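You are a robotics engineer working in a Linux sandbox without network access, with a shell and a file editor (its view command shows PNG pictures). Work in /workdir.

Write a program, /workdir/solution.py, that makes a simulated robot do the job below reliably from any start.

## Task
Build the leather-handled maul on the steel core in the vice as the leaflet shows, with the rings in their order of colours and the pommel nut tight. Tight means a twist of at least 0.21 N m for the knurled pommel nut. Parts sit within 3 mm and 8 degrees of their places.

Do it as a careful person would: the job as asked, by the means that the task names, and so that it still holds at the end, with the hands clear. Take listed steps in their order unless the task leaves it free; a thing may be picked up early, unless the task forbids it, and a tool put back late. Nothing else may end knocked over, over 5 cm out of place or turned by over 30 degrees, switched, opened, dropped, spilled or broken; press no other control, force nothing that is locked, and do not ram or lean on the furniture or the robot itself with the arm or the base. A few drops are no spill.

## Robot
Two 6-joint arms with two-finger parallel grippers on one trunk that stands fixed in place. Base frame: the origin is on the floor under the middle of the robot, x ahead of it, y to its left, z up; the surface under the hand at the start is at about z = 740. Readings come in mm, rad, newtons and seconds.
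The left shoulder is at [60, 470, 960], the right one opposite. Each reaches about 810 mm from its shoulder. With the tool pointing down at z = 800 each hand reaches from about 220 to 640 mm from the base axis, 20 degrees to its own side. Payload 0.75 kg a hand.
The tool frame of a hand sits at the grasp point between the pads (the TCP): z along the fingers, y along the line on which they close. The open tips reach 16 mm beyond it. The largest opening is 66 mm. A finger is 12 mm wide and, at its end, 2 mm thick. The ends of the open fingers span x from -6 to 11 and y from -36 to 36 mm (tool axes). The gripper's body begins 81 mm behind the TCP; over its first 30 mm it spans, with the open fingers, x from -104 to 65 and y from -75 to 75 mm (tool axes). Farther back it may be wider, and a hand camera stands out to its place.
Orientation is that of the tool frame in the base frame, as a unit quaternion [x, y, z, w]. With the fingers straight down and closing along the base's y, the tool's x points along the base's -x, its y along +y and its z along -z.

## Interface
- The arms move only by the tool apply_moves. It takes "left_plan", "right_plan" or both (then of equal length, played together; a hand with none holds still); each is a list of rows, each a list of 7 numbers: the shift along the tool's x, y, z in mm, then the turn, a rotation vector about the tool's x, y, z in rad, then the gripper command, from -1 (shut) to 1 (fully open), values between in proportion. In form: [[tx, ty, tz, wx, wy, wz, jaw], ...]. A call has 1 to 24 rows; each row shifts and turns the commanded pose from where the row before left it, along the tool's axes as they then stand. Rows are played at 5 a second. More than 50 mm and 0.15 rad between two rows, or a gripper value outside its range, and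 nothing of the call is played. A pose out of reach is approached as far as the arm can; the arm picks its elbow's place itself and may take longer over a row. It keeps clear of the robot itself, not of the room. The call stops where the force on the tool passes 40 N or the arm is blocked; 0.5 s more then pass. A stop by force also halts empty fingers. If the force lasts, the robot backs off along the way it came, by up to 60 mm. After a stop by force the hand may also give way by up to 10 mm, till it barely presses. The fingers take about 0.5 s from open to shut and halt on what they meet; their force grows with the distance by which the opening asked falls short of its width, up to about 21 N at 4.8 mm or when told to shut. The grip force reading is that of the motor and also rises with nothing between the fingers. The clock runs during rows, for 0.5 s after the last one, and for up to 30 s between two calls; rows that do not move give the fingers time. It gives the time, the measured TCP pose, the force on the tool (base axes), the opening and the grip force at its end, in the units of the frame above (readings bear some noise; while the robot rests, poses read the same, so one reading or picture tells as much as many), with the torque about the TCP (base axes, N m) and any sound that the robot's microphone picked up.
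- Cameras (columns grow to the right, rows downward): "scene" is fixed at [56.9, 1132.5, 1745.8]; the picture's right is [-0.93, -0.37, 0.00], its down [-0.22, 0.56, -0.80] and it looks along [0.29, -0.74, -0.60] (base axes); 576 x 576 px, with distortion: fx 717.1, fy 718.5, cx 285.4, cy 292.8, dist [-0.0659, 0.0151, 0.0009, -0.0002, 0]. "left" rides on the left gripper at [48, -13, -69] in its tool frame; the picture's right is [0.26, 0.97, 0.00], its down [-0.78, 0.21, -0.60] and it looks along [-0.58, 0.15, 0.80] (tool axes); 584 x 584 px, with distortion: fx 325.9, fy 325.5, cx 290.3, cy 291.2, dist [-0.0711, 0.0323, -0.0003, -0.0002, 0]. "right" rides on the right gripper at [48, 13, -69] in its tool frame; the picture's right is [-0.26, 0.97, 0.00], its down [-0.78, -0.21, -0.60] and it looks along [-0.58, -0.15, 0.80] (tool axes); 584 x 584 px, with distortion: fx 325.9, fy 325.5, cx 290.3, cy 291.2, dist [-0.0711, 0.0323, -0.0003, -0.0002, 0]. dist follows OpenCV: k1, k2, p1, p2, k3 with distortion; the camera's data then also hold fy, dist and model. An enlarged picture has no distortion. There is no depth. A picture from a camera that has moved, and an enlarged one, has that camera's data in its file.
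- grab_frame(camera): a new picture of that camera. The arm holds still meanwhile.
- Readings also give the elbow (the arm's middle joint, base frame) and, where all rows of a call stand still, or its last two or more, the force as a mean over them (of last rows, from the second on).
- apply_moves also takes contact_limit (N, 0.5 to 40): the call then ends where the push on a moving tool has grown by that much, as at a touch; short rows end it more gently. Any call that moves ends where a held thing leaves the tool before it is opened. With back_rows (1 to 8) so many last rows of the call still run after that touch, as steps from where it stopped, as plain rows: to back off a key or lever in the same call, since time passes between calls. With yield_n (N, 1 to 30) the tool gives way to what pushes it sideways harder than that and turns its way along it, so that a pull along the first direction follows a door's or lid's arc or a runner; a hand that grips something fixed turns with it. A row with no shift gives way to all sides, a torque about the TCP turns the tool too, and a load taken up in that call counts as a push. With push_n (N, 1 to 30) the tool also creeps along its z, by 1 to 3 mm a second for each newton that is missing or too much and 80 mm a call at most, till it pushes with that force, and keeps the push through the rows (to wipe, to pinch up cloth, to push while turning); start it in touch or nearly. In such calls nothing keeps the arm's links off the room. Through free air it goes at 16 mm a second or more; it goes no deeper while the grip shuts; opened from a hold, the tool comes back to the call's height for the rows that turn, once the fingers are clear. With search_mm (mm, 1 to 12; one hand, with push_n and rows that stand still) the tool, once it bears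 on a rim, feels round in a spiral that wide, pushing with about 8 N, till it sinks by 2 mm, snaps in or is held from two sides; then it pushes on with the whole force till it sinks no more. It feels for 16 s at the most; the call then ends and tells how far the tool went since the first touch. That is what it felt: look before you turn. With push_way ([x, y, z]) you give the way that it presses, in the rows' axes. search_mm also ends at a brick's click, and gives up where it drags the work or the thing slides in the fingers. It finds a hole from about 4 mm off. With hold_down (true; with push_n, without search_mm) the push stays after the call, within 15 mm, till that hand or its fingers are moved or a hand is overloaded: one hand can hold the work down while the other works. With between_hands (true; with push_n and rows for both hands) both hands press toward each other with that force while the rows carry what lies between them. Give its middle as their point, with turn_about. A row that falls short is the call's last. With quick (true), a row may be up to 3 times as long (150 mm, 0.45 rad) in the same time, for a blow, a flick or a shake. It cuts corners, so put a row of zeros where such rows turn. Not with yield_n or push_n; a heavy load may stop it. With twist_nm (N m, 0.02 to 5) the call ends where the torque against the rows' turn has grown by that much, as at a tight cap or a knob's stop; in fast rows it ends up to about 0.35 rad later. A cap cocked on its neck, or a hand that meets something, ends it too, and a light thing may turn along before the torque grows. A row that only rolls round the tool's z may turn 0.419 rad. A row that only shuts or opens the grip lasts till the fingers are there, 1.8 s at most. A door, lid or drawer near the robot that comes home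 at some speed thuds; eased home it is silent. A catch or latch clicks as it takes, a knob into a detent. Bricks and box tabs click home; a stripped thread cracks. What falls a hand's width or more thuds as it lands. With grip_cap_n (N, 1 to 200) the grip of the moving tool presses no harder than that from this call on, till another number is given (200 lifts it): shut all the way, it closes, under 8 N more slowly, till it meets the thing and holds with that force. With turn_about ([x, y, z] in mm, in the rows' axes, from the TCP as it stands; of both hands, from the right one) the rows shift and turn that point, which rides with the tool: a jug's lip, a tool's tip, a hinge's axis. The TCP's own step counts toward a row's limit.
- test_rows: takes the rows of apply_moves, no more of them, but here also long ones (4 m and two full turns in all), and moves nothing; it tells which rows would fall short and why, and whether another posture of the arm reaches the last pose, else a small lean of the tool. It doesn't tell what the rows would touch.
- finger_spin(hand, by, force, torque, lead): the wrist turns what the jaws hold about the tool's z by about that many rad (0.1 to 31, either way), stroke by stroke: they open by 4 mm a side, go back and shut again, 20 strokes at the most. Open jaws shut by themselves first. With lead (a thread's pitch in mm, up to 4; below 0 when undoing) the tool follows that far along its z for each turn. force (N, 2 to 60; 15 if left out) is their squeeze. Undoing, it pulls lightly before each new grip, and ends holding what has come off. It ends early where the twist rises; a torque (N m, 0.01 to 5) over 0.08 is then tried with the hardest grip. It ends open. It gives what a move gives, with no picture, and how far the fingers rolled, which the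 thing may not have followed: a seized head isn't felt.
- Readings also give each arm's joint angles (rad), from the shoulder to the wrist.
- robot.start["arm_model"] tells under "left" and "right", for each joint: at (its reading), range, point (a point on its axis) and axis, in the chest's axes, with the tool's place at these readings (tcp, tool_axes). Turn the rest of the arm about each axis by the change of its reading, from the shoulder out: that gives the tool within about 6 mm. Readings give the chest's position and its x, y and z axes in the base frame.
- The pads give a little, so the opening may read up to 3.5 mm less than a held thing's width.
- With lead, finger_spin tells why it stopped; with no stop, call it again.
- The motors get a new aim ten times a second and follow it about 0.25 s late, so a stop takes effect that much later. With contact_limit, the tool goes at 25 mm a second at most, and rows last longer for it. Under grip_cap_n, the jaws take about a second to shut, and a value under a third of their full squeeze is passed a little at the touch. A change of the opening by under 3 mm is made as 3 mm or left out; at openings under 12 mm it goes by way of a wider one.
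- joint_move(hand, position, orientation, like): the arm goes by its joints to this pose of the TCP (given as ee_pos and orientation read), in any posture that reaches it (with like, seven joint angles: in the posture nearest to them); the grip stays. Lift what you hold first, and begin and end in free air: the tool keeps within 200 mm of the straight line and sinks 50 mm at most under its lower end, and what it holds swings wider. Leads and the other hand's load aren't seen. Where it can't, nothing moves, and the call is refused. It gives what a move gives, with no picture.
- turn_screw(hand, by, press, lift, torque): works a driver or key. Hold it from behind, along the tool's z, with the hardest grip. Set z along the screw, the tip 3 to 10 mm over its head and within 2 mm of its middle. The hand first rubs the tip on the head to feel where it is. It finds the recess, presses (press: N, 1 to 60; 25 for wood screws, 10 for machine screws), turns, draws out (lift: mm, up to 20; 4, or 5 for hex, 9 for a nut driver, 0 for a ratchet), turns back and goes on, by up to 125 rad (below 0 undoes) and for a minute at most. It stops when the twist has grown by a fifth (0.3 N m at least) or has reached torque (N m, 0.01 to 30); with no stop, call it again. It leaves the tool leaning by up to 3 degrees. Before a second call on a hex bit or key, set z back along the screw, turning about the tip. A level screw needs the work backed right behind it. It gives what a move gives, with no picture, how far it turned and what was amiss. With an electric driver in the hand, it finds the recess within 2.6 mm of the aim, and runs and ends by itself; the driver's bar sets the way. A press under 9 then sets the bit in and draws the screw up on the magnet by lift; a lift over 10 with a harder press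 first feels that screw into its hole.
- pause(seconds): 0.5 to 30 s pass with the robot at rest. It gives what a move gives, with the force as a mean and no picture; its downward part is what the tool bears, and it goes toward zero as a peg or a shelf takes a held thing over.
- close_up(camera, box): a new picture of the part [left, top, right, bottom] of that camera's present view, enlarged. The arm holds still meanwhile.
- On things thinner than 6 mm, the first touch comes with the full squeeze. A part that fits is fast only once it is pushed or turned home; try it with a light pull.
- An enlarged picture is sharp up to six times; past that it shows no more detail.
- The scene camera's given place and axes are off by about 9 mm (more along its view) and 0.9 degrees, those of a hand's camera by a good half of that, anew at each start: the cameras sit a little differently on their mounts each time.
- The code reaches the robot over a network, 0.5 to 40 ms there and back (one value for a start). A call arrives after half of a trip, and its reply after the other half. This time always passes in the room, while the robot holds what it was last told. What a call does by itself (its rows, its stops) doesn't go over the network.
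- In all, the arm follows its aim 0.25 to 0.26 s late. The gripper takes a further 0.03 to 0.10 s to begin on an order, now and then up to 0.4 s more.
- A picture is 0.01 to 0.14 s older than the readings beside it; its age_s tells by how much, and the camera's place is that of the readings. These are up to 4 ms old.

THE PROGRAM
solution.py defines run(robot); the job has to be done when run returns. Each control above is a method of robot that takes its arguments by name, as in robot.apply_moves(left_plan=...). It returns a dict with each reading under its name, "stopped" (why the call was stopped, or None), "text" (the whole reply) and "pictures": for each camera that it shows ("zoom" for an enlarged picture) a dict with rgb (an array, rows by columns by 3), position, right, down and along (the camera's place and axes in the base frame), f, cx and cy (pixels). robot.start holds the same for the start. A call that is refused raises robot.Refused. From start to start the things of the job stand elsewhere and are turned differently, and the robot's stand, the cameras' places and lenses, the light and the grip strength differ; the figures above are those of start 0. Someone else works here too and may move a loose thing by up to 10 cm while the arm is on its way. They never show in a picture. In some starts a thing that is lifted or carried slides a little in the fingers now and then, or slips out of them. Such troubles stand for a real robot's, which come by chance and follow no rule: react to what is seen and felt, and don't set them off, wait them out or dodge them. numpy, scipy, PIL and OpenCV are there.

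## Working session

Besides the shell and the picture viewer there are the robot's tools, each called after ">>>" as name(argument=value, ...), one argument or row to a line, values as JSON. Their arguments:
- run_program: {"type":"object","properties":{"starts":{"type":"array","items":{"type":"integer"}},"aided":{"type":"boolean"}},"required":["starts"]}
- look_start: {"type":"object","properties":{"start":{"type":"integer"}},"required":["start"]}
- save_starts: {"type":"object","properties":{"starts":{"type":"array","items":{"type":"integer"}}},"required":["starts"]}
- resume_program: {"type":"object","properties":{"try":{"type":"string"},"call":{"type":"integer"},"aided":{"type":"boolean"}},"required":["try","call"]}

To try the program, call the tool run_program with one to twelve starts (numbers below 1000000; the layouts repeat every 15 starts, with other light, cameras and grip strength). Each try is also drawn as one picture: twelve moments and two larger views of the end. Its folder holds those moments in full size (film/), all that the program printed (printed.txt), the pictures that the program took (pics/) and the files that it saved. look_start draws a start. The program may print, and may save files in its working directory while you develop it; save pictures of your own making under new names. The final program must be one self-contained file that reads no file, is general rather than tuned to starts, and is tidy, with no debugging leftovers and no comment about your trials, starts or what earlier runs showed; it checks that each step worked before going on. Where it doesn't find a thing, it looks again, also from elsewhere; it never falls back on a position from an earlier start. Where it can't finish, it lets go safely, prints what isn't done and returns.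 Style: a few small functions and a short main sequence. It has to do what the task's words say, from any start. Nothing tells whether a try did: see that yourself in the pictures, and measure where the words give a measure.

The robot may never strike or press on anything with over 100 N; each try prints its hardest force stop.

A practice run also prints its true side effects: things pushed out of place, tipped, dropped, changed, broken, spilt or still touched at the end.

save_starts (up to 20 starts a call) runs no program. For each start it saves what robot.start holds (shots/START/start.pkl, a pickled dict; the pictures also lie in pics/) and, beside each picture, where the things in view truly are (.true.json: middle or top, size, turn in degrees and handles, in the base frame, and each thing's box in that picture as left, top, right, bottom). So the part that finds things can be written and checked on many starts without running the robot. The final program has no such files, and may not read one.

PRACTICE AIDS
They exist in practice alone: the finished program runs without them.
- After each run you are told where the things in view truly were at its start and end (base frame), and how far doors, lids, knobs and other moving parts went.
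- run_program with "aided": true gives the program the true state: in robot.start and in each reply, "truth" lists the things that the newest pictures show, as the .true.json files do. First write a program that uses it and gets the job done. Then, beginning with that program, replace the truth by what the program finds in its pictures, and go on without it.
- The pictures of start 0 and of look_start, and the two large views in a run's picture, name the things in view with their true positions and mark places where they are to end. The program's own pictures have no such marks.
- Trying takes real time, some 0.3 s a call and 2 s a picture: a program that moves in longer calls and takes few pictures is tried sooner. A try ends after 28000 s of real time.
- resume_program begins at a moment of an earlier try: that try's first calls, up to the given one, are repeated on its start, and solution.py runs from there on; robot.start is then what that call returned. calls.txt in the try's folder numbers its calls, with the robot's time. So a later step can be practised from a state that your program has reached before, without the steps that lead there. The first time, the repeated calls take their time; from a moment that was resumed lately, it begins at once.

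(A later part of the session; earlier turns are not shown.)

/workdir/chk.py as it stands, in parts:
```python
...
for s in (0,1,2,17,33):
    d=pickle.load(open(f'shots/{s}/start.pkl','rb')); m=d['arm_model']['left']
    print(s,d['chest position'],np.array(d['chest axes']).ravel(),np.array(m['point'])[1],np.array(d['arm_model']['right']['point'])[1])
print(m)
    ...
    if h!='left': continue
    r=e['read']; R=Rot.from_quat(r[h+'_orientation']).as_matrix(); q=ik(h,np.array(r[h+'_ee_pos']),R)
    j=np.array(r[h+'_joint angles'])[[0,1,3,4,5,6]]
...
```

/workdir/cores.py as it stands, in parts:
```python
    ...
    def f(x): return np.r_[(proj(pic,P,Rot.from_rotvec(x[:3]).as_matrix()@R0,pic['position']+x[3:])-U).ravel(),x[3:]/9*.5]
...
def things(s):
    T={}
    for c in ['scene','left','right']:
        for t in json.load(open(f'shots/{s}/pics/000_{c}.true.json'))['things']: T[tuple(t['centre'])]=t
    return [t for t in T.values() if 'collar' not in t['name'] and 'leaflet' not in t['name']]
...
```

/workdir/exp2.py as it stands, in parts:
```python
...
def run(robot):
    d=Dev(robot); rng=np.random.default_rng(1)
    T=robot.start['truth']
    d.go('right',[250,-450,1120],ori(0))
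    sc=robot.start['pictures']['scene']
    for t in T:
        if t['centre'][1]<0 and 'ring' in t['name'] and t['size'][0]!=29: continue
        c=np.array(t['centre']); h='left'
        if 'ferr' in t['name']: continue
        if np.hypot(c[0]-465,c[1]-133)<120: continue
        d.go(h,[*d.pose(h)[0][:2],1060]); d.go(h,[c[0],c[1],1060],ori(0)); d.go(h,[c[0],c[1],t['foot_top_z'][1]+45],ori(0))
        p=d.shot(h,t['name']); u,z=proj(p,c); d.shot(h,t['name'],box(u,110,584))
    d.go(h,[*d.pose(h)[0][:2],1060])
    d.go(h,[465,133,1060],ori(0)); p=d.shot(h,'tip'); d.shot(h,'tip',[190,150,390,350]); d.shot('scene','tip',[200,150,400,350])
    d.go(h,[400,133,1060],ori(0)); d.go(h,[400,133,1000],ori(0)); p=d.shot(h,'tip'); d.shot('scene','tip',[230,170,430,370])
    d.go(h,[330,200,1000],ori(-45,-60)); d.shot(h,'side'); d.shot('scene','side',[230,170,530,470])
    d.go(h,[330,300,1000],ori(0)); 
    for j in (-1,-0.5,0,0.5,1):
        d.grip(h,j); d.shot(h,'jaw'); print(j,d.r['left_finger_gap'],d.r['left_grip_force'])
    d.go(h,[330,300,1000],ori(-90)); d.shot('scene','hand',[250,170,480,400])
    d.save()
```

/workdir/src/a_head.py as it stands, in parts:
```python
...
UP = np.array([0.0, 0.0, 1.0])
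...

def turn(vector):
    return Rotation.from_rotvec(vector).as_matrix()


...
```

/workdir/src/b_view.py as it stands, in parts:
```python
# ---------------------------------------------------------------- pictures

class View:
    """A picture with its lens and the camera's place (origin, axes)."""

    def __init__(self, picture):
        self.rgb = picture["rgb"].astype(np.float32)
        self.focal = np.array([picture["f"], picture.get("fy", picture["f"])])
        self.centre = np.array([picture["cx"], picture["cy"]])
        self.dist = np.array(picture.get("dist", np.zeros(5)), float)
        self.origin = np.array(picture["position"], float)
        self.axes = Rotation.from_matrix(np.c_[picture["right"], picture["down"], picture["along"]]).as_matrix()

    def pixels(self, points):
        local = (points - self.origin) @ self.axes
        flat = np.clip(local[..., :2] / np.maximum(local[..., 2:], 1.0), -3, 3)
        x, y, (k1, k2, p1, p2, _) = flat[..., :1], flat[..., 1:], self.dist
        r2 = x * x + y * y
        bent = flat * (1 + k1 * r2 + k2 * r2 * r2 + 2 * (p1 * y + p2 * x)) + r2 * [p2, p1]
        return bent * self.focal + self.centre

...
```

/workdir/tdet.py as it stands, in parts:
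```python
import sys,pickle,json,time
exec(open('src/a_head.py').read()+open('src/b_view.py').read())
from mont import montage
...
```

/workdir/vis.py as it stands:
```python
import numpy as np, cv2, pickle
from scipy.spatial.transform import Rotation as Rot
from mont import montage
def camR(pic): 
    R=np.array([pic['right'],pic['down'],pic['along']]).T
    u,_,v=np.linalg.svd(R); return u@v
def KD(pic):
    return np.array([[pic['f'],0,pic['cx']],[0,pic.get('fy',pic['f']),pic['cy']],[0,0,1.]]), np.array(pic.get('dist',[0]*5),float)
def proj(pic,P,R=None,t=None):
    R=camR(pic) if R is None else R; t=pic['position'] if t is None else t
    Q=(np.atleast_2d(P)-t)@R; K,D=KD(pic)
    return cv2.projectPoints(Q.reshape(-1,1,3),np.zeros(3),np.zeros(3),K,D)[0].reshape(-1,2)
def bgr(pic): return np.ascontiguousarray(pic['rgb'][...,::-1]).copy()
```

View /workdir/v/a.png

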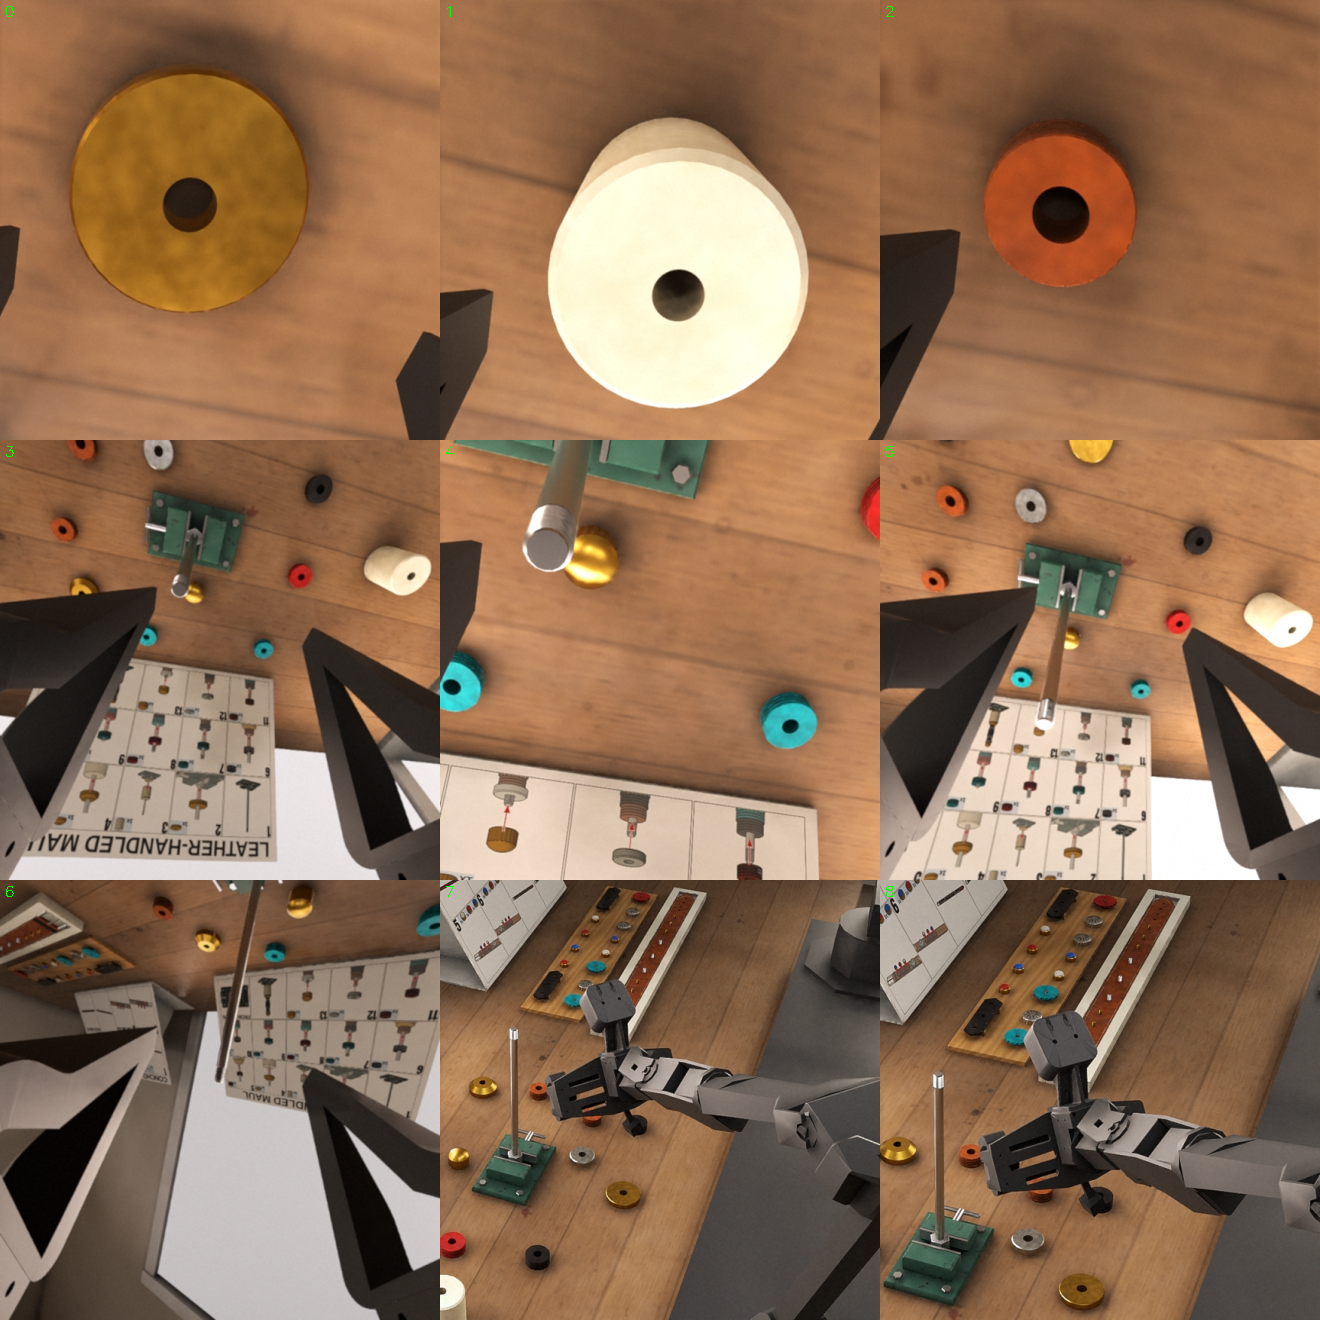

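```bash
cd /workdir; python - <<'E'
import re
s=open('src/a_head.py').read()
s=s[:s.index('def turn(')]+'''class Trouble(Exception):
    """A step that did not work."""


# ---------------------------------------------------------------- geometry

def turn(vector):
    return Rotation.from_rotvec(vector).as_matrix()


def unit(vector):
    return vector / np.linalg.norm(vector, axis=-1, keepdims=True)


def frame(axes=np.eye(3), origin=0.0):
    pose = np.zeros(np.shape(axes)[:-2] + (4, 4))
    pose[..., :3, :3], pose[..., :3, 3], pose[..., 3, 3] = axes, origin, 1
    return pose


def nudge(turn_and_shift):
    return frame(turn(turn_and_shift[:3]), turn_and_shift[3:])


def moved(pose, shift):
    return frame(pose[:3, :3], pose[:3, 3] + shift)


def apply(pose, points):
    return points @ pose[..., :3, :3].swapaxes(-1, -2) + (pose[..., None, :3, 3] if pose.ndim > 2 else pose[:3, 3])


def circle(radius, height, count=24, start=0.0, end=2 * np.pi):
    angle = start + (np.arange(count) + 0.5) / count * (end - start)
    return np.c_[radius * np.cos(angle), radius * np.sin(angle), np.full(count, float(height))]


def pointing(heading, tilt):
    """Tool axes with the fingers tilted from straight down toward the heading, and closing level."""
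    return turn(heading * UP) @ turn([0, np.pi - tilt, 0])


'''
open('src/a_head.py','w').write(s)
E
cat > src/c_arm.py <<'E'
# ---------------------------------------------------------------- arms

UPPER_ARM, FOREARM, HAND = 305.9, 300.0, 200.0
LOWEST = np.array([-3.0, -1.5, 0.15, -2.9, 0.3, -2.9])
HIGHEST = np.array([3.0, 1.40, 2.8, 2.9, 2.17, 2.9])
SAG = np.array([0, -0.015, -0.010, 0, 0, 0])
FRICTION = np.array([0.005, 0.009, 0.007, 0.002, 0.002, 0.001])
# How far the readings may be off: six joints, the arm's foot (turn, shift) and its camera (turn, shift).
DOUBT = np.repeat([0.03, 0.06, 0.01, 6.0, 0.01, 4.0], 3)
WIDEST = 66.0


def limb(order, angles, length):
    axes = Rotation.from_euler(order, angles).as_matrix()
    return frame(axes, axes[..., 2] * length)


def chain(joints):
    """The frames of elbow, wrist and tool as seen from the shoulder."""
    elbow = limb("ZY", joints[..., :2], UPPER_ARM)
    wrist = elbow @ limb("Y", joints[..., 2:3], FOREARM)
    return elbow, wrist, wrist @ limb("ZYZ", joints[..., 3:], HAND)


def solve(tool):
    """The joints for a tool frame as seen from the shoulder; out of reach, the elbow is straight."""
    x, y, z = tool[:3, 3] - HAND * tool[:3, 2]
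    bend = np.arccos(np.clip((x * x + y * y + z * z - UPPER_ARM ** 2 - FOREARM ** 2) / (2 * UPPER_ARM * FOREARM), -1, 1))
    swing = np.arctan2(y, x)
    lean = np.arctan2(np.hypot(x, y), z) - np.arctan2(FOREARM * np.sin(bend), UPPER_ARM + FOREARM * np.cos(bend))
    rest = limb("ZY", [swing, lean + bend], 0)[:3, :3].T @ tool[:3, :3]
    return np.array([swing, lean, bend, np.arctan2(rest[1, 2], rest[0, 2]), np.arccos(np.clip(rest[2, 2], -1, 1)),
                     np.arctan2(rest[2, 1], -rest[2, 0])])


def camera_axes(picture):
    return Rotation.from_matrix(np.c_[picture["right"], picture["down"], picture["along"]]).as_matrix()


class Arm:
    """One arm: where its readings say it is, where it truly is, and how to get it somewhere else."""

    def __init__(self, robot, side):
        self.robot, self.side, self.reply = robot, side, robot.start
        self.sign = 1 if side == "left" else -1
        self.shoulder = np.add(robot.start["chest position"], robot.start["arm_model"][side]["point"][1]).round()
        self.errors, self.jaw = np.zeros(len(DOUBT)), 1.0
        self.mount = frame(self.read_pose()[:3, :3].T @ camera_axes(robot.start["pictures"][side]),
                           [48, -13 * self.sign, -69])
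        self.command = self.joints()

    def read(self, name):
        return np.array(self.reply[f"{self.side}_{name}"], float)

    def read_pose(self):
        return frame(Rotation.from_quat(self.read("orientation")).as_matrix(), self.read("ee_pos") - self.shoulder)

    def joints(self):
        return solve(self.read_pose())

    def frames(self, joints):
        """The true frames of elbow, wrist and tool at these joint readings."""
        foot = moved(nudge(self.errors[6:12]), self.shoulder)
        return [foot @ link for link in chain(joints + self.errors[:6])]

    def tool(self, joints=None):
        return self.frames(self.joints() if joints is None else joints)[2]

    def camera(self, joints):
        return self.tool(joints) @ self.mount @ nudge(self.errors[12:])

    def joints_for(self, tool):
        """The joint readings that truly put the tool there, or None where it is out of reach."""
        joints = solve(np.linalg.inv(moved(nudge(self.errors[6:12]), self.shoulder)) @ tool)
        readings = joints - self.errors[:6]
        return readings if joints[2] > 0.1 and (readings > LOWEST).all() and (readings < HIGHEST).all() else None

    def look(self, box=None):
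        """A picture from the hand's camera, or an enlarged part of it."""
        picture = (self.robot.grab_frame(camera=self.side)["pictures"][self.side] if box is None else
                   self.robot.close_up(camera=self.side, box=[int(edge) for edge in box])["pictures"]["zoom"])
        joints = solve(frame(camera_axes(picture) @ self.mount[:3, :3].T, self.read_pose()[:3, 3]))
        return View(picture, self, joints)

    def play(self, commands, **options):
        """Plays one row for each commanded posture. False where the robot stopped on the way."""
        for first in range(0, len(commands), 24):
            batch = np.array([self.command, *commands[first:first + 24]])
            poses = chain(batch)[2]
            steps = np.linalg.inv(poses[:-1]) @ poses[1:]
            rows = np.c_[steps[:, :3, 3], Rotation.from_matrix(steps[:, :3, :3]).as_rotvec(), np.full(len(steps), self.jaw)]
            self.reply = self.robot.apply_moves(**{self.side + "_plan": rows.tolist()}, **options)
            self.command = self.joints() if self.reply["stopped"] else batch[-1]
            if self.reply["stopped"]:
                return False
        return True

    def move(self, postures, step=35.0, **options):
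        """Goes through these joint readings, leading each joint by its sag and friction."""
        commands, before = [self.command], self.joints()
        for posture in postures:
            goal = posture + SAG + FRICTION * np.clip((posture - before) / 0.003, -1, 1)
            change = abs(goal - commands[-1])
            count = int(max(change @ [700, 700, 500, 200, 200, 0] / step, change.sum() / 0.145)) + 1
            commands += list(np.linspace(commands[-1], goal, count + 1)[1:])
            before = posture
        return self.play(commands[1:] + commands[-1:], **options)

    def grip(self, opening, **options):
        self.jaw = float(np.clip(2 * opening / WIDEST - 1, -1, 1))
        self.play([self.command] * 3, **options)
        return float(self.read("finger_gap"))


E
python - <<'E'
s=open('/workdir/src/b_view.py').read()
a=s.index('    """A picture with its lens'); b=s.index('    def pixels')
s=s[:a]+'''    """A picture with its lens, the arm that took it and the camera's place (origin, axes)."""

    def __init__(self, picture, arm, joints):
        self.rgb = picture["rgb"].astype(np.float32)
        self.focal = np.array([picture["f"], picture.get("fy", picture["f"])])
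        self.centre = np.array([picture["cx"], picture["cy"]])
        self.dist = np.array(picture.get("dist", np.zeros(5)), float)
        self.arm, self.joints = arm, joints
        self.locate()

    def locate(self):
        pose = self.arm.camera(self.joints)
        self.axes, self.origin = pose[:3, :3], pose[:3, 3]

'''+s[b:]
open('/workdir/src/b_view.py','w').write(s)
E
cat > design.py <<'E'
# choose survey postures that pin the arm model down
import sys,pickle
exec(''.join(open(f'src/{n}.py').read() for n in('a_head','b_view','c_arm')))
from cores import things
np.set_printoptions(suppress=True,precision=2,linewidth=170)
class R: start=pickle.load(open('shots/0/start.pkl','rb'))
arm=Arm(R,'left'); rng=np.random.default_rng(0)
LM=[np.array([[*t['centre'][:2],t['foot_top_z'][1]] for t in things(s) if 'nut' not in t['name']])*[1,m,1] for s in range(0,15,2) for m in(1,-1)]
def jac(f):
    J=[]
    for k in range(18):
        arm.errors=np.zeros(18); arm.errors[k]=DOUBT[k]*1e-3; a=f(); arm.errors[k]*=-1; J.append((a-f())/2e-3)
    arm.errors=np.zeros(18); return np.stack(J,-1)
def px(q,P):
    l=apply(np.linalg.inv(arm.camera(q)),P); return l[:,:2]/l[:,2:]*326+291,l[:,2]
hide=np.zeros((584,584),np.uint8)
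for poly in ([[0,210],[210,195],[205,240],[50,545],[0,584]],[[400,250],[584,350],[584,584],[460,584]]): cv2.fillPoly(hide,[np.array(poly)],1)
hide=cv2.dilate(hide,np.ones((25,25)))
C=[]
while len(C)<500:
    p=np.array([rng.integers(22,56)*10,rng.integers(-5,45)*10,rng.choice([1070,1100,1150])]); h=rng.integers(-16,12)*10; t=rng.integers(-4,5)*10
    q=arm.joints_for(frame(pointing(np.radians(h),np.radians(t)),p))
    if q is None or q[4]<.5 or q[4]>2.1 or abs(q[3])>1.2 or abs(q[5])>2.2 or q[2]<.3: continue
    H=[];n=0
    for P in LM:
        u,d=px(q,P); ok=(d>50)&(u>15).all(1)&(u<569).all(1); ok[ok]=hide[u[ok,1].astype(int),u[ok,0].astype(int)]==0
        ok&=(arm.camera(q)[2,3]-750)/np.linalg.norm(P-arm.camera(q)[:3,3],axis=1)>.55
        J=np.zeros((len(P),2,18+24)); J[:,:,:18]=jac(lambda:px(q,P)[0])
        for a in(0,1): J[np.arange(len(P)),:,18+2*np.arange(len(P))+a]=px(q,P+np.eye(3)[a])[0]-u
        J=J[ok].reshape(-1,42)/.3; H.append(J.T@J); n+=ok.sum()
    if n/len(LM)>3.5: C.append(((*p,h,t),q,np.array(H),n/len(LM)))
W=[q for q in(arm.joints_for(frame(pointing(np.arctan2(y-470,x-60),t),[x,y,z])) for x,y,z,t in[(300,200,755,.4),(450,400,755,.4),(600,100,755,.7),(350,-100,755,.6),(460,100,1000,.5),(460,0,1000,.6)]) if q is not None]
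G=np.concatenate([np.c_[jac(lambda:arm.tool(q)[:3,3]-apply(arm.camera(q),np.linalg.inv(arm.mount)[:3,3]))*1.5,np.zeros((3,24))] for q in W[:2]]+[np.c_[jac(lambda:arm.tool(q)[:3,3]),-np.tile(np.eye(3)[:,:2],12)/11*(np.arange(24)<22)] for q in W])
P0=np.diag(np.r_[np.ones(18),np.ones(24)*1e-3])
def cost(S):
    Ci=np.linalg.inv(P0+sum(C[i][2] for i in S)); return np.sqrt(np.einsum('ai,lij,aj->a',G,Ci,G)/len(LM))
for N in(8,10,12):
    S=list(range(N))
    for it in range(3):
        for k in range(N): S[k]=min((i for i in range(len(C)) if i not in S[:k]+S[k+1:]),key=lambda i:(cost(S[:k]+[i]+S[k+1:])**2).sum())
    print(N,cost(S))
    if N==10:
        for i in S: print([int(x) for x in C[i][0]],C[i][1],round(C[i][3],1))
E
timeout 560 python design.py
```

```text
Traceback (most recent call last):
  File "/workdir/design.py", line 26, in <module>
    u,d=px(q,P); ok=(d>50)&(u>15).all(1)&(u<569).all(1); ok[ok]=hide[u[ok,1].astype(int),u[ok,0].astype(int)]==0
        ~~^^^^^
  File "/workdir/design.py", line 15, in px
    l=apply(np.linalg.inv(arm.camera(q)),P); return l[:,:2]/l[:,2:]*326+291,l[:,2]
                                                    ~~~~~~~^~~~~~~~
ValueError: operands could not be broadcast together with shapes (1,2,3) (1,9,3) 
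```

```bash
cd /workdir; python - <<'E'
s=open('src/c_arm.py').read()
a=s.index('def limb'); b=s.index('def solve')
s=s[:a]+'''def limb(roll, pitch, length):
    axes = turn(np.multiply.outer(roll, UP)) @ turn(np.multiply.outer(pitch, [0, 1, 0]))
    return frame(axes, axes[..., 2] * length)


def chain(joints):
    """The frames of elbow, wrist and tool as seen from the shoulder."""
    swing, lean, bend, twist, pitch, roll = joints.T
    elbow = limb(swing, lean, UPPER_ARM)
    wrist = elbow @ limb(0, bend, FOREARM)
    return elbow, wrist, wrist @ limb(twist, pitch, HAND) @ limb(roll, 0, 0)


'''+s[b:]
s=s.replace('limb("ZY", [swing, lean + bend], 0)','limb(swing, lean + bend, 0)')
open('src/c_arm.py','w').write(s)
E
timeout 570 python design.py
```

```text
8 [0.34 0.31 0.4  0.3  0.36 0.39 2.16 1.68 0.37 1.9  0.41 0.34 1.39 0.41 0.32]
10 [0.28 0.26 0.3  0.26 0.28 0.3  2.15 1.67 0.31 1.89 0.38 0.24 1.38 0.38 0.25]
[530, 120, 1070, -160, -40] [-0.85  0.87  0.48  0.64  1.51  2.  ] 6.4
[230, 10, 1100, -40, 0] [-1.22  0.79  0.35  0.    2.   -0.52] 8.0
[220, 40, 1100, -30, 30] [-1.38  0.29  1.21  0.4   1.3  -0.9 ] 8.2
[550, 340, 1070, 110, -40] [-0.02  0.5   1.09 -0.67  1.32 -1.85] 7.8
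[250, 440, 1150, -70, 40] [ 0.56 -0.41  1.77 -0.72  1.86  1.59] 6.6
[220, 140, 1070, -30, -30] [-1.    0.53  0.98 -0.27  2.09 -0.55] 6.4
[240, 370, 1150, -30, 30] [-0.49 -0.6   1.79 -0.02  1.43  0.03] 7.1
[500, 270, 1070, 50, -40] [-0.19  0.91  0.4  -0.7   2.09 -1.34] 5.8
[520, 260, 1070, -80, 30] [-0.25  0.54  0.96 -0.48  1.43  1.17] 5.9
[470, 340, 1150, -100, -20] [-0.46  0.6   0.55  0.38  2.07  1.46] 9.9
12 [0.24 0.23 0.27 0.22 0.25 0.26 2.15 1.67 0.29 1.89 0.34 0.22 1.37 0.34 0.22]
```

```bash
cd /workdir; cat > base.py <<'E'
import sys,pickle,glob
exec(''.join(open(f'/workdir/src/{n}.py').read() for n in('a_head','b_view','c_arm')))
np.set_printoptions(suppress=True,precision=2,linewidth=170)
class R0: start=pickle.load(open('/workdir/shots/0/start.pkl','rb'))
E
python - <<'E'
from base import *
arm=Arm(R0,'left'); print(arm.shoulder, arm.joints(), arm.tool())
for x,y,z,t in[(300,200,755,.4),(450,400,755,.4),(600,100,755,.7),(350,-100,755,.6),(460,100,1000,.5),(460,0,1000,.6)]:
    T=frame(pointing(np.arctan2(y-470,x-60),t),[x,y,z]); print(solve(moved(T,-arm.shoulder)),arm.joints_for(T))
E
```

```text
[ 60. 470. 960.] [-0.86  0.21  1.13 -0.    1.82 -0.86] [[  -1.      0.     -0.01  290.5 ]
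 [   0.      1.      0.01  203.1 ]
 [   0.01    0.01   -1.   1127.8 ]
 [   0.      0.      0.      1.  ]]
[-0.84  0.58  2.17 -3.14  0.    3.14] None
[-0.18  0.64  2.03  0.    0.07 -0.  ] None
[-0.6   1.16  1.02  0.    0.26  0.  ] None
[-1.1   1.14  1.02 -0.    0.38  0.  ] [-1.1   1.14  1.02 -0.    0.38  0.  ]
[-0.75  0.52  1.21 -0.    0.91 -0.  ] [-0.75  0.52  1.21 -0.    0.91 -0.  ]
[-0.87  0.73  0.91 -0.    0.9  -0.  ] [-0.87  0.73  0.91 -0.    0.9  -0.  ]
```

```bash
cd /workdir; df -h . | tail -1; du -sh runs shots; ls runs/005_start0 runs/005_start0/pics | head -30; head -c 600 runs/005_start0/calls.txt
mkdir -p dev; cat > dev/rec.py <<'E'

# ---- development only: record every call
import pickle
class Rec:
    def __init__(s,robot):
        s._r=robot; s.Refused=robot.Refused; s.start=robot.start; s.log=[('start',{},s._pack(robot.start))]; s.n=0; s.truth=robot.start.get('truth')
    def _pack(s,r):
        r=dict(r)
        r['pictures']={k:{**p,'rgb':cv2.imencode('.png',np.ascontiguousarray(p['rgb']))[1]} for k,p in (r.get('pictures') or {}).items()}
        return r
    def __getattr__(s,name):
        def f(**k):
            r=getattr(s._r,name)(**k); s.n+=1; s.log.append((name,k,s._pack(r))); s.truth=r.get('truth',s.truth); return r
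        return f
    def note(s,tag,data): s.log.append(('note',tag,data))
    def save(s): pickle.dump(s.log,open('rec.pkl','wb'))
_run=run
def run(robot):
    global REC
    REC=Rec(robot)
    try: _run(REC)
    finally: REC.save()
E
cat > build.sh <<'E'
#!/bin/bash
# usage: build.sh [experiment file]   (no argument: final program, "rec": final program recorded)
cd /workdir
if [ -z "$1" ]; then cat src/*.py > solution.py
elif [ "$1" = rec ]; then cat src/*.py dev/rec.py > solution.py
else cat src/*.py "$@" dev/rec.py > solution.py; fi
python -c "import ast;ast.parse(open('solution.py').read())"
E
chmod +x build.sh
cat > dev/e_survey.py <<'E'
SURVEY = np.array([[-0.5, -0.6, 1.8, 0.0, 1.45, 0.0], [-1.0, 0.5, 1.0, -0.25, 2.05, -0.55], [-1.35, 0.3, 1.2, 0.4, 1.3, -0.9],
                   [-1.2, 0.8, 0.35, 0.0, 2.0, -0.5], [-0.85, 0.85, 0.5, 0.65, 1.5, 2.0], [-0.45, 0.6, 0.55, 0.4, 2.05, 1.45],
                   [-0.2, 0.9, 0.4, -0.7, 2.05, -1.35], [0.0, 0.5, 1.1, -0.65, 1.3, -1.85], [-0.25, 0.55, 0.95, -0.5, 1.45, 1.15],
                   [0.55, -0.4, 1.75, -0.7, 1.85, 1.6]])
PARK = np.array([0.0, -0.5, 1.7, 0.0, 1.6, 0.0])
def run(robot):
    arms=[Arm(robot,s) for s in('left','right')]
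    for a in arms[::-1]: print(a.move([PARK]),(a.joints()-PARK).round(3))
    for a in arms:
        for q in SURVEY:
            q=q*[a.sign,1,1,a.sign,1,a.sign]
            ok=a.move([q]); a.look()
            if not ok or abs(a.joints()-q).max()>.02: print(a.side,ok,a.reply['stopped'],((a.joints()-q)*1000).round())
        a.move([PARK])
E
./build.sh dev/e_survey.py
python - <<'E'
from base import *
exec(open('dev/e_survey.py').read())
a=Arm(R0,'left'); Q=np.r_[[a.joints()],[PARK],SURVEY,[PARK]]
for p,q in zip(Q,Q[1:]):
    T=a.tool(np.linspace(p,q,20)); print(T[-1,:3,3].round(),T[:,2,3].min().round(),T[:,0,3].max().round(),T[:,1,3].max().round())
E
```

```text
/dev/vda        252G  2.1G   80G   3% /
495M	runs
235M	shots
runs/005_start0:
calls.txt
film
film.png
log.pkl
pics
printed.txt
solution.py

runs/005_start0/pics:
000_left.json
000_left.png
000_right.json
000_right.png
000_scene.json
000_scene.png
006_left.json
006_left.png
007_zoom.json
007_zoom.png
013_left.json
013_left.png
014_zoom.json
014_zoom.png
019_left.json
019_left.png
020_zoom.json
020_zoom.png
025_left.json
025_left.png
1 3.5 s apply_moves
2 5.1 s apply_moves
3 6.6 s apply_moves
4 9.3 s apply_moves
5 9.3 s grab_frame
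6 9.3 s close_up
7 12.1 s apply_moves
8 15.4 s apply_moves
9 17.7 s apply_moves
10 17.7 s grab_frame
11 17.8 s close_up
12 20.1 s apply_moves
13 23.0 s apply_moves
14 26.0 s apply_moves
15 26.0 s grab_frame
16 26.0 s close_up
17 27.0 s apply_moves
18 27.7 s apply_moves
19 28.4 s apply_moves
20 28.4 s grab_frame
21 28.4 s close_up
22 29.2 s apply_moves
23 31.9 s apply_moves
24 33.8 s apply_moves
25 33.8 s grab_frame
26 33.9 s close_up
27 36.2 s apply_moves
28 37.5 s apply_moves
29 40.5 s apply_mov[ 260.  470. 1149.] 1128.0 313.0 470.0
[ 237.  373. 1145.] 1145.0 260.0 470.0
[ 221.  138. 1072.] 1072.0 252.0 373.0
[ 233.   42. 1100.] 1061.0 237.0 138.0
[ 238.   12. 1096.] 1096.0 239.0 42.0
[ 528.  121. 1076.] 1072.0 528.0 121.0
[ 476.  346. 1148.] 1076.0 530.0 346.0
[ 504.  263. 1075.] 1074.0 504.0 346.0
[ 556.  353. 1065.] 1065.0 556.0 353.0
[ 517.  255. 1070.] 1065.0 556.0 353.0
[ 254.  444. 1152.] 1070.0 517.0 445.0
[ 260.  470. 1149.] 1136.0 260.0 470.0
```

>>> run_program(
  starts=[0,1,2,9,26,36,49,52],
)

```text
start 0: the program ran to its end; ended at 183 s after 65 calls; force stops 0; side effects: none; picture: runs/010_start0/film.png
truly, at the start (base frame, mm): wide brass washer middle [306.0, 114.0, 744.0], turned -59.0 degrees; maul head middle [439.0, 413.0, 775.0], turned -57.0 degrees; tapered brass ferrule middle [582.0, -34.0, 748.0], turned -111.0 degrees; leather handle ring middle [398.0, -26.0, 747.0], turned 73.0 degrees; leather handle ring middle [331.0, -34.0, 747.0], turned 64.0 degrees; leather handle ring middle [639.0, 68.0, 747.0], turned -12.0 degrees; leather handle ring middle [486.0, 289.0, 747.0], turned -86.0 degrees; leather handle ring middle [625.0, 275.0, 747.0], turned -153.0 degrees; leather handle ring middle [374.0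, 268.0, 747.0], turned 91.0 degrees; leather handle ring middle [496.0, -56.0, 747.0], turned -60.0 degrees; steel butt ring middle [384.0, 61.0, 745.0], turned 169.0 degrees; knurled pommel nut middle [547.0, 134.0, 751.0], turned -38.0 degrees
truly, at the end (base frame, mm): wide brass washer middle [306.0, 114.0, 744.0], turned -59.0 degrees; maul head middle [439.0, 413.0, 775.0], turned -57.0 degrees; tapered brass ferrule middle [582.0, -34.0, 748.0], turned -111.0 degrees; leather handle ring middle [398.0, -26.0, 747.0], turned 73.0 degrees; leather handle ring middle [331.0, -34.0, 747.0], turned 64.0 degrees; leather handle ring middle [639.0, 68.0, 747.0], turned -12.0 degrees; leather handle ring middle [486.0, 289.0, 747.0], turned -86.0 degrees; leather handle ring middle [625.0, 275.0, 747.0], turned -153.0 degrees; leather handle ring middle [374.0, 268.0, 747.0], turned 91.0 degrees; leather handle ring middle [496.0, -56.0, 747.0], turned -60.0 degrees; steel butt ring middle [384.0, 61.0, 745.0], turned 169.0 degrees; knurled pommel nut middle [547.0, 134.0, 751.0], turned -38.0 degrees; dog collar middle [440.0, -512.0, 755.0], turned -90.0 degrees
True [-0.055 -0.031  0.009  0.04  -0.007 -0.038]
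True [ 0.026 -0.027 -0.001 -0.019 -0.001  0.018]
left True None [ 12. -31.  -3.  -7.  -4.   6.]
left True None [ -5.  11. -45.  12.  20.  -4.]
left True None [  3.   1. -20.  -5.   6.   6.]
left True None [  4.   8. -36. -14.  12. -10.]
left True None [ 22. -17.   0. -13.  10.  14.]
right True None [-39. -37.   2.  31.  -6. -33.]
right True None [ -9.  -1.  -2.  20.   4. -17.]
right True None [-32. -15.   9.  20.  10. -28.]

start 1: the program ran to its end; ended at 183 s after 65 calls; force stops 0; side effects: none; picture: runs/010_start1/film.png
truly, at the start (base frame, mm): wide brass washer middle [367.0, 208.0, 744.0], turned 120.0 degrees; maul head middle [463.0, 351.0, 775.0], turned -81.0 degrees; tapered brass ferrule middle [370.0, -83.0, 748.0], turned -142.0 degrees; leather handle ring middle [461.0, -103.0, 747.0], turned -51.0 degrees; leather handle ring middle [567.0, 393.0, 747.0], turned 90.0 degrees; leather handle ring middle [540.0, 101.0, 747.0], turned 168.0 degrees; leather handle ring middle [271.0, 242.0, 747.0], turned -169.0 degrees; leather handle ring middle [364.0, 374.0, 747.0], turned 55.0 degrees; leather handle ring middle [439.0, 57.0, 747.0], turned 95.0 degrees; leather handle ring middle [612.0, 78.0, 747.0], turned -28.0 degrees; steel butt ring middle [561.0, 196.0, 745.0], turned -43.0 degrees; knurled pommel nut middle [628.0, -45.0, 751.0], turned -172.0 degrees
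truly, at the end (base frame, mm): wide brass washer middle [367.0, 208.0, 744.0], turned 120.0 degrees; maul head middle [463.0, 351.0, 775.0], turned -81.0 degrees; tapered brass ferrule middle [370.0, -83.0, 748.0], turned -142.0 degrees; leather handle ring middle [461.0, -103.0, 747.0], turned -51.0 degrees; leather handle ring middle [567.0, 393.0, 747.0], turned 90.0 degrees; leather handle ring middle [540.0, 101.0, 747.0], turned 168.0 degrees; leather handle ring middle [271.0, 242.0, 747.0], turned -169.0 degrees; leather handle ring middle [364.0, 374.0, 747.0], turned 55.0 degrees; leather handle ring middle [439.0, 57.0, 747.0], turned 95.0 degrees; leather handle ring middle [612.0, 78.0, 747.0], turned -28.0 degrees; steel butt ring middle [561.0, 196.0, 745.0], turned -43.0 degrees; knurled pommel nut middle [628.0, -45.0, 751.0], turned -172.0 degrees; dog collar middle [440.0, -462.0, 755.0], turned -90.0 degrees
True [-0.054 -0.029  0.007  0.039 -0.004 -0.033]
True [ 0.032 -0.023 -0.002 -0.028 -0.003  0.02 ]
left True None [ 14. -32.  -0. -14.  -6.  13.]
left True None [ -2.  10. -48.   6.  17.  -3.]
left True None [  7.   9. -24.  -9.  13.  13.]
left True None [  5.   9. -44. -15.   5.  -6.]
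left True None [ 20. -17.   1. -16.   6.  16.]
right True None [-39. -39.   8.  29.  -3. -24.]
right True None [-32. -16.   8.  14.  13. -21.]

start 2: the program ran to its end; ended at 188 s after 66 calls; force stops 0; side effects: none; picture: runs/010_start2/film.png
truly, at the start (base frame, mm): wide brass washer middle [374.0, 196.0, 744.0], turned -49.0 degrees; maul head middle [599.0, 220.0, 775.0], turned -80.0 degrees; tapered brass ferrule middle [307.0, 35.0, 748.0], turned -175.0 degrees; leather handle ring middle [249.0, -60.0, 747.0], turned -172.0 degrees; leather handle ring middle [570.0, 1.0, 747.0], turned -176.0 degrees; leather handle ring middle [626.0, 32.0, 747.0], turned -44.0 degrees; leather handle ring middle [466.0, -98.0, 747.0], turned -119.0 degrees; leather handle ring middle [293.0, 257.0, 747.0], turned 118.0 degrees; leather handle ring middle [321.0, -116.0, 747.0], turned -144.0 degrees; leather handle ring middle [466.0, 129.0, 747.0], turned -170.0 degrees; steel butt ring middle [565.0, -89.0, 745.0], turned 105.0 degrees; knurled pommel nut middle [384.0, -3.0, 751.0], turned -81.0 degrees
truly, at the end (base frame, mm): wide brass washer middle [374.0, 196.0, 744.0], turned -49.0 degrees; maul head middle [599.0, 220.0, 775.0], turned -80.0 degrees; tapered brass ferrule middle [307.0, 35.0, 748.0], turned -175.0 degrees; leather handle ring middle [249.0, -60.0, 747.0], turned -172.0 degrees; leather handle ring middle [570.0, 1.0, 747.0], turned -176.0 degrees; leather handle ring middle [626.0, 32.0, 747.0], turned -44.0 degrees; leather handle ring middle [466.0, -98.0, 747.0], turned -119.0 degrees; leather handle ring middle [321.0, -116.0, 747.0], turned -144.0 degrees; leather handle ring middle [466.0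, 129.0, 747.0], turned -170.0 degrees; steel butt ring middle [565.0, -89.0, 745.0], turned 105.0 degrees; knurled pommel nut middle [384.0, -3.0, 751.0], turned -81.0 degrees
True [-0.055 -0.026 -0.001  0.035  0.002 -0.035]
True [ 0.032 -0.024  0.002 -0.031 -0.002  0.015]
left True None [ 45. -31.   2. -33.  -3.  34.]
left True None [ -2.  -1. -28.   4.   9.  -4.]
left True None [ 10.   5.  -6. -22.  11.  16.]
left True None [ 24. -13.  -0. -10.  11.  12.]
right True None [-24. -34.  -4.  17.   2. -20.]
right True None [  4.  -3. -29.  -9.  14.   6.]
right True None [ -8.   2. -21.  16.   4.  -1.]
right True None [-37. -16.   2.  17.  19. -21.]

start 9: the program ran to its end; ended at 182 s after 65 calls; force stops 0; side effects: none; picture: runs/010_start9/film.png
truly, at the start (base frame, mm): wide brass washer middle [344.0, 124.0, 744.0], turned 22.0 degrees; maul head middle [564.0, 264.0, 775.0], turned -110.0 degrees; tapered brass ferrule middle [256.0, -50.0, 748.0], turned -32.0 degrees; leather handle ring middle [425.0, -129.0, 747.0], turned 6.0 degrees; leather handle ring middle [389.0, -56.0, 747.0], turned -176.0 degrees; leather handle ring middle [535.0, 185.0, 747.0], turned -21.0 degrees; leather handle ring middle [329.0, 55.0, 747.0], turned -80.0 degrees; leather handle ring middle [546.0, -30.0, 747.0], turned 110.0 degrees; leather handle ring middle [632.0, -31.0, 747.0], turned -83.0 degrees; leather handle ring middle [251.0, 274.0, 747.0], turned 92.0 degrees; steel butt ring middle [574.0, 49.0, 745.0], turned -138.0 degrees; knurled pommel nut middle [504.0, -172.0, 751.0], turned -52.0 degrees
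truly, at the end (base frame, mm): wide brass washer middle [344.0, 124.0, 744.0], turned 22.0 degrees; maul head middle [564.0, 264.0, 775.0], turned -110.0 degrees; tapered brass ferrule middle [256.0, -50.0, 748.0], turned -32.0 degrees; leather handle ring middle [425.0, -129.0, 747.0], turned 6.0 degrees; leather handle ring middle [389.0, -56.0, 747.0], turned -176.0 degrees; leather handle ring middle [535.0, 185.0, 747.0], turned -21.0 degrees; leather handle ring middle [329.0, 55.0, 747.0], turned -80.0 degrees; leather handle ring middle [546.0, -30.0, 747.0], turned 110.0 degrees; leather handle ring middle [632.0, -31.0, 747.0], turned -83.0 degrees; leather handle ring middle [251.0, 274.0, 747.0], turned 92.0 degrees; steel butt ring middle [574.0, 49.0, 745.0], turned -138.0 degrees; knurled pommel nut middle [504.0, -172.0, 751.0], turned -52.0 degrees
True [-0.056 -0.031  0.007  0.042 -0.001 -0.039]
True [ 0.031 -0.028 -0.001 -0.021 -0.003  0.016]
left True None [  0. -34.  -0.   2.  -5.   1.]
left True None [ -5.  13. -44.  14.  22.  -3.]
left True None [  2.   5. -23.  -1.   8.   2.]
left True None [  6.   3. -37.  -8.   6.  -3.]
left True None [ 23. -21.   0. -14.  10.  11.]
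right True None [-28. -35.   4.  19.  -2. -17.]
right True None [  3.  -5. -25.  -3.   9.   8.]
right True None [ -1.   0. -27.   8.  11.   6.]
right True None [-11. -10.  -0.  22.  -3.  -1.]
right True None [-10.  -1.   3.  23.   5. -14.]
right True None [-34. -17.   8.  18.  16. -26.]

start 26: the program ran to its end; ended at 185 s after 65 calls; force stops 0; side effects: none; picture: runs/010_start26/film.png
truly, at the start (base frame, mm): wide brass washer middle [438.0, 93.0, 744.0], turned 149.0 degrees; maul head middle [337.0, -59.0, 775.0], turned -85.0 degrees; tapered brass ferrule middle [584.0, -62.0, 748.0], turned -47.0 degrees; leather handle ring middle [633.0, -211.0, 747.0], turned 37.0 degrees; leather handle ring middle [244.0, -35.0, 747.0], turned 161.0 degrees; leather handle ring middle [312.0, -215.0, 747.0], turned -13.0 degrees; leather handle ring middle [563.0, 189.0, 747.0], turned 81.0 degrees; leather handle ring middle [631.0, 24.0, 747.0], turned -16.0 degrees; leather handle ring middle [507.0, -345.0, 747.0], turned -67.0 degrees; leather handle ring middle [376.0, -202.0, 747.0], turned -9.0 degrees; steel butt ring middle [578.0, -414.0, 745.0], turned 88.0 degrees; knurled pommel nut middle [512.0, -268.0, 751.0], turned 82.0 degrees
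truly, at the end (base frame, mm): wide brass washer middle [438.0, 93.0, 744.0], turned 149.0 degrees; maul head middle [337.0, -59.0, 775.0], turned -85.0 degrees; tapered brass ferrule middle [584.0, -62.0, 748.0], turned -47.0 degrees; leather handle ring middle [633.0, -211.0, 747.0], turned 37.0 degrees; leather handle ring middle [244.0, -35.0, 747.0], turned 161.0 degrees; leather handle ring middle [312.0, -215.0, 747.0], turned -13.0 degrees; leather handle ring middle [563.0, 189.0, 747.0], turned 81.0 degrees; leather handle ring middle [631.0, 24.0, 747.0], turned -16.0 degrees; leather handle ring middle [507.0, -345.0, 747.0], turned -67.0 degrees; leather handle ring middle [376.0, -202.0, 747.0], turned -9.0 degrees; steel butt ring middle [578.0, -414.0, 745.0], turned 88.0 degrees; knurled pommel nut middle [512.0, -268.0, 751.0], turned 82.0 degrees
True [-0.031 -0.028  0.003  0.026 -0.003 -0.021]
True [ 0.044 -0.027  0.002 -0.03   0.001  0.03 ]
left True None [ 28. -36.   4. -24.  -7.  21.]
left True None [ -2.  -3. -27.   4.  11.  -2.]
left True None [  8.  -1. -23. -15.   5.   3.]
left True None [ 27. -18.   2. -13.  12.  13.]
right True None [-22. -37.   4.  15.  -6. -17.]
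right True None [  4.   3. -36. -10.  17.   8.]
right True None [ -2.  -0. -25.  10.  12.  -1.]
right True None [ -6.  10. -42.  15.  12.   5.]
right True None [-23. -13.  -0.  12.  11. -13.]

start 36: the program ran to its end; ended at 185 s after 66 calls; force stops 0; side effects: none; picture: runs/010_start36/film.png
truly, at the start (base frame, mm): wide brass washer middle [502.0, 198.0, 744.0], turned -154.0 degrees; maul head middle [534.0, 77.0, 775.0], turned 142.0 degrees; tapered brass ferrule middle [420.0, -192.0, 748.0], turned -96.0 degrees; leather handle ring middle [454.0, -260.0, 747.0], turned -37.0 degrees; leather handle ring middle [364.0, 97.0, 747.0], turned -129.0 degrees; leather handle ring middle [431.0, 89.0, 747.0], turned 91.0 degrees; leather handle ring middle [499.0, -170.0, 747.0], turned 21.0 degrees; leather handle ring middle [368.0, 318.0, 747.0], turned 7.0 degrees; leather handle ring middle [379.0, -2.0, 747.0], turned 161.0 degrees; leather handle ring middle [424.0, 351.0, 747.0], turned -164.0 degrees; steel butt ring middle [591.0, -133.0, 745.0], turned -136.0 degrees; knurled pommel nut middle [571.0, -55.0, 751.0], turned 62.0 degrees
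truly, at the end (base frame, mm): wide brass washer middle [502.0, 198.0, 744.0], turned -154.0 degrees; maul head middle [534.0, 77.0, 775.0], turned 142.0 degrees; tapered brass ferrule middle [420.0, -192.0, 748.0], turned -96.0 degrees; leather handle ring middle [454.0, -260.0, 747.0], turned -37.0 degrees; leather handle ring middle [364.0, 97.0, 747.0], turned -129.0 degrees; leather handle ring middle [431.0, 89.0, 747.0], turned 91.0 degrees; leather handle ring middle [499.0, -170.0, 747.0], turned 21.0 degrees; leather handle ring middle [368.0, 318.0, 747.0], turned 7.0 degrees; leather handle ring middle [379.0, -2.0, 747.0], turned 161.0 degrees; leather handle ring middle [424.0, 351.0, 747.0], turned -164.0 degrees; steel butt ring middle [591.0, -133.0, 745.0], turned -136.0 degrees; knurled pommel nut middle [571.0, -55.0, 751.0], turned 62.0 degrees
True [-0.05  -0.027  0.005  0.038 -0.005 -0.034]
True [ 0.034 -0.023  0.002 -0.029 -0.002  0.023]
left True None [ 38. -33.   0. -29.   0.  32.]
left True None [ -1.   9. -47.   4.  24.  -5.]
left True None [  5.   2. -21. -10.   6.   1.]
left True None [ 27. -20.  13. -16.   7.  17.]
right True None [-33. -37.   4.  23.  -3. -19.]
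right True None [-37. -12.   6.  18.  18. -27.]

start 49: the program ran to its end; ended at 174 s after 63 calls; force stops 0; side effects: none; picture: runs/010_start49/film.png
truly, at the start (base frame, mm): wide brass washer middle [471.0, -274.0, 744.0], turned 51.0 degrees; maul head middle [378.0, -83.0, 775.0], turned -91.0 degrees; tapered brass ferrule middle [598.0, -354.0, 748.0], turned 166.0 degrees; leather handle ring middle [374.0, 11.0, 747.0], turned 60.0 degrees; leather handle ring middle [471.0, 238.0, 747.0], turned 162.0 degrees; leather handle ring middle [285.0, -374.0, 747.0], turned 52.0 degrees; leather handle ring middle [623.0, -247.0, 747.0], turned -59.0 degrees; leather handle ring middle [455.0, 90.0, 747.0], turned -97.0 degrees; leather handle ring middle [486.0, -413.0, 747.0], turned 111.0 degrees; leather handle ring middle [576.0, -103.0, 747.0], turned -98.0 degrees; steel butt ring middle [549.0, -231.0, 745.0], turned -39.0 degrees; knurled pommel nut middle [352.0, -294.0, 751.0], turned 48.0 degrees
truly, at the end (base frame, mm): wide brass washer middle [471.0, -274.0, 744.0], turned 51.0 degrees; maul head middle [378.0, -83.0, 775.0], turned -91.0 degrees; tapered brass ferrule middle [598.0, -354.0, 748.0], turned 166.0 degrees; leather handle ring middle [374.0, 11.0, 747.0], turned 60.0 degrees; leather handle ring middle [471.0, 238.0, 747.0], turned 162.0 degrees; leather handle ring middle [285.0, -374.0, 747.0], turned 52.0 degrees; leather handle ring middle [623.0, -247.0, 747.0], turned -59.0 degrees; leather handle ring middle [455.0, 90.0, 747.0], turned -97.0 degrees; leather handle ring middle [486.0, -413.0, 747.0], turned 111.0 degrees; leather handle ring middle [576.0, -103.0, 747.0],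 turned -98.0 degrees; steel butt ring middle [549.0, -231.0, 745.0], turned -39.0 degrees; knurled pommel nut middle [352.0, -294.0, 751.0], turned 48.0 degrees
True [-0.022 -0.022 -0.006  0.02   0.004 -0.01 ]
True [-0.003 -0.034  0.002  0.004 -0.006 -0.006]
left True None [-16. -30.  -2.  20.  -4. -15.]
left True None [-11.  -1.  -2.  21.   2. -11.]
left True None [ -8.  15. -37.  20.  16.  -1.]
left True None [ -3.  10. -26.   7.  17.  -1.]
left True None [ -3.   8. -48.   1.  16. -14.]
left True None [  3. -30.  -3.  -7.   2.  -1.]
right True None [-23. -26. -10.  14.   1. -19.]
right True None [  4.  11. -48.  -7.  23.   3.]
right True None [ -3.   5. -29.   8.   8.  -3.]
right True None [ -3.   9. -22.   5.  16.  -7.]
right True None [ -2.  -2. -26.   7.   5.   1.]
right True None [ -5.   1. -24.   4.  13.  12.]
right True None [-12. -21.  -3.   8.   7.  -0.]

start 52: the program ran to its end; ended at 188 s after 67 calls; force stops 0; side effects: none; picture: runs/010_start52/film.png
truly, at the start (base frame, mm): wide brass washer middle [540.0, 137.0, 744.0], turned -46.0 degrees; maul head middle [319.0, -93.0, 775.0], turned -51.0 degrees; tapered brass ferrule middle [392.0, 27.0, 748.0], turned -54.0 degrees; leather handle ring middle [266.0, -162.0, 747.0], turned -85.0 degrees; leather handle ring middle [366.0, -219.0, 747.0], turned 30.0 degrees; leather handle ring middle [561.0, 55.0, 747.0], turned 100.0 degrees; leather handle ring middle [600.0, -112.0, 747.0], turned 45.0 degrees; leather handle ring middle [342.0, 128.0, 747.0], turned 157.0 degrees; leather handle ring middle [514.0, -15.0, 747.0], turned -48.0 degrees; leather handle ring middle [628.0, -255.0, 747.0], turned -168.0 degrees; steel butt ring middle [438.0, -465.0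, 745.0], turned 20.0 degrees; knurled pommel nut middle [581.0, -177.0, 751.0], turned -170.0 degrees
truly, at the end (base frame, mm): wide brass washer middle [540.0, 137.0, 744.0], turned -46.0 degrees; maul head middle [319.0, -93.0, 775.0], turned -51.0 degrees; tapered brass ferrule middle [392.0, 27.0, 748.0], turned -54.0 degrees; leather handle ring middle [266.0, -162.0, 747.0], turned -85.0 degrees; leather handle ring middle [366.0, -219.0, 747.0], turned 30.0 degrees; leather handle ring middle [561.0, 55.0, 747.0], turned 100.0 degrees; leather handle ring middle [600.0, -112.0, 747.0], turned 45.0 degrees; leather handle ring middle [342.0, 128.0, 747.0], turned 157.0 degrees; leather handle ring middle [514.0, -15.0, 747.0], turned -48.0 degrees; leather handle ring middle [628.0, -255.0, 747.0], turned -168.0 degrees; steel butt ring middle [438.0, -465.0, 745.0], turned 20.0 degrees; knurled pommel nut middle [581.0, -177.0, 751.0], turned -170.0 degrees
True [-0.044 -0.029 -0.003  0.036 -0.    -0.026]
True [ 0.063 -0.03   0.008 -0.047 -0.001  0.047]
left True None [ 32. -33.   2. -26.   1.  28.]
left True None [  1. -22.   2.  -4.  -7.   6.]
left True None [ 11. -20.  19. -20. -11.   4.]
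left True None [ 38. -12.   6. -16.  17.  23.]
right True None [-17. -31.  -5.  16.   2. -17.]
right True None [  2.   5. -40.  -9.  17.   8.]
right True None [ -1.   5. -36.   6.  20.  -7.]
right True None [ -6.   5. -35.  12.   9.   8.]
right True None [-31. -18.  -0.  17.  11. -19.]
```

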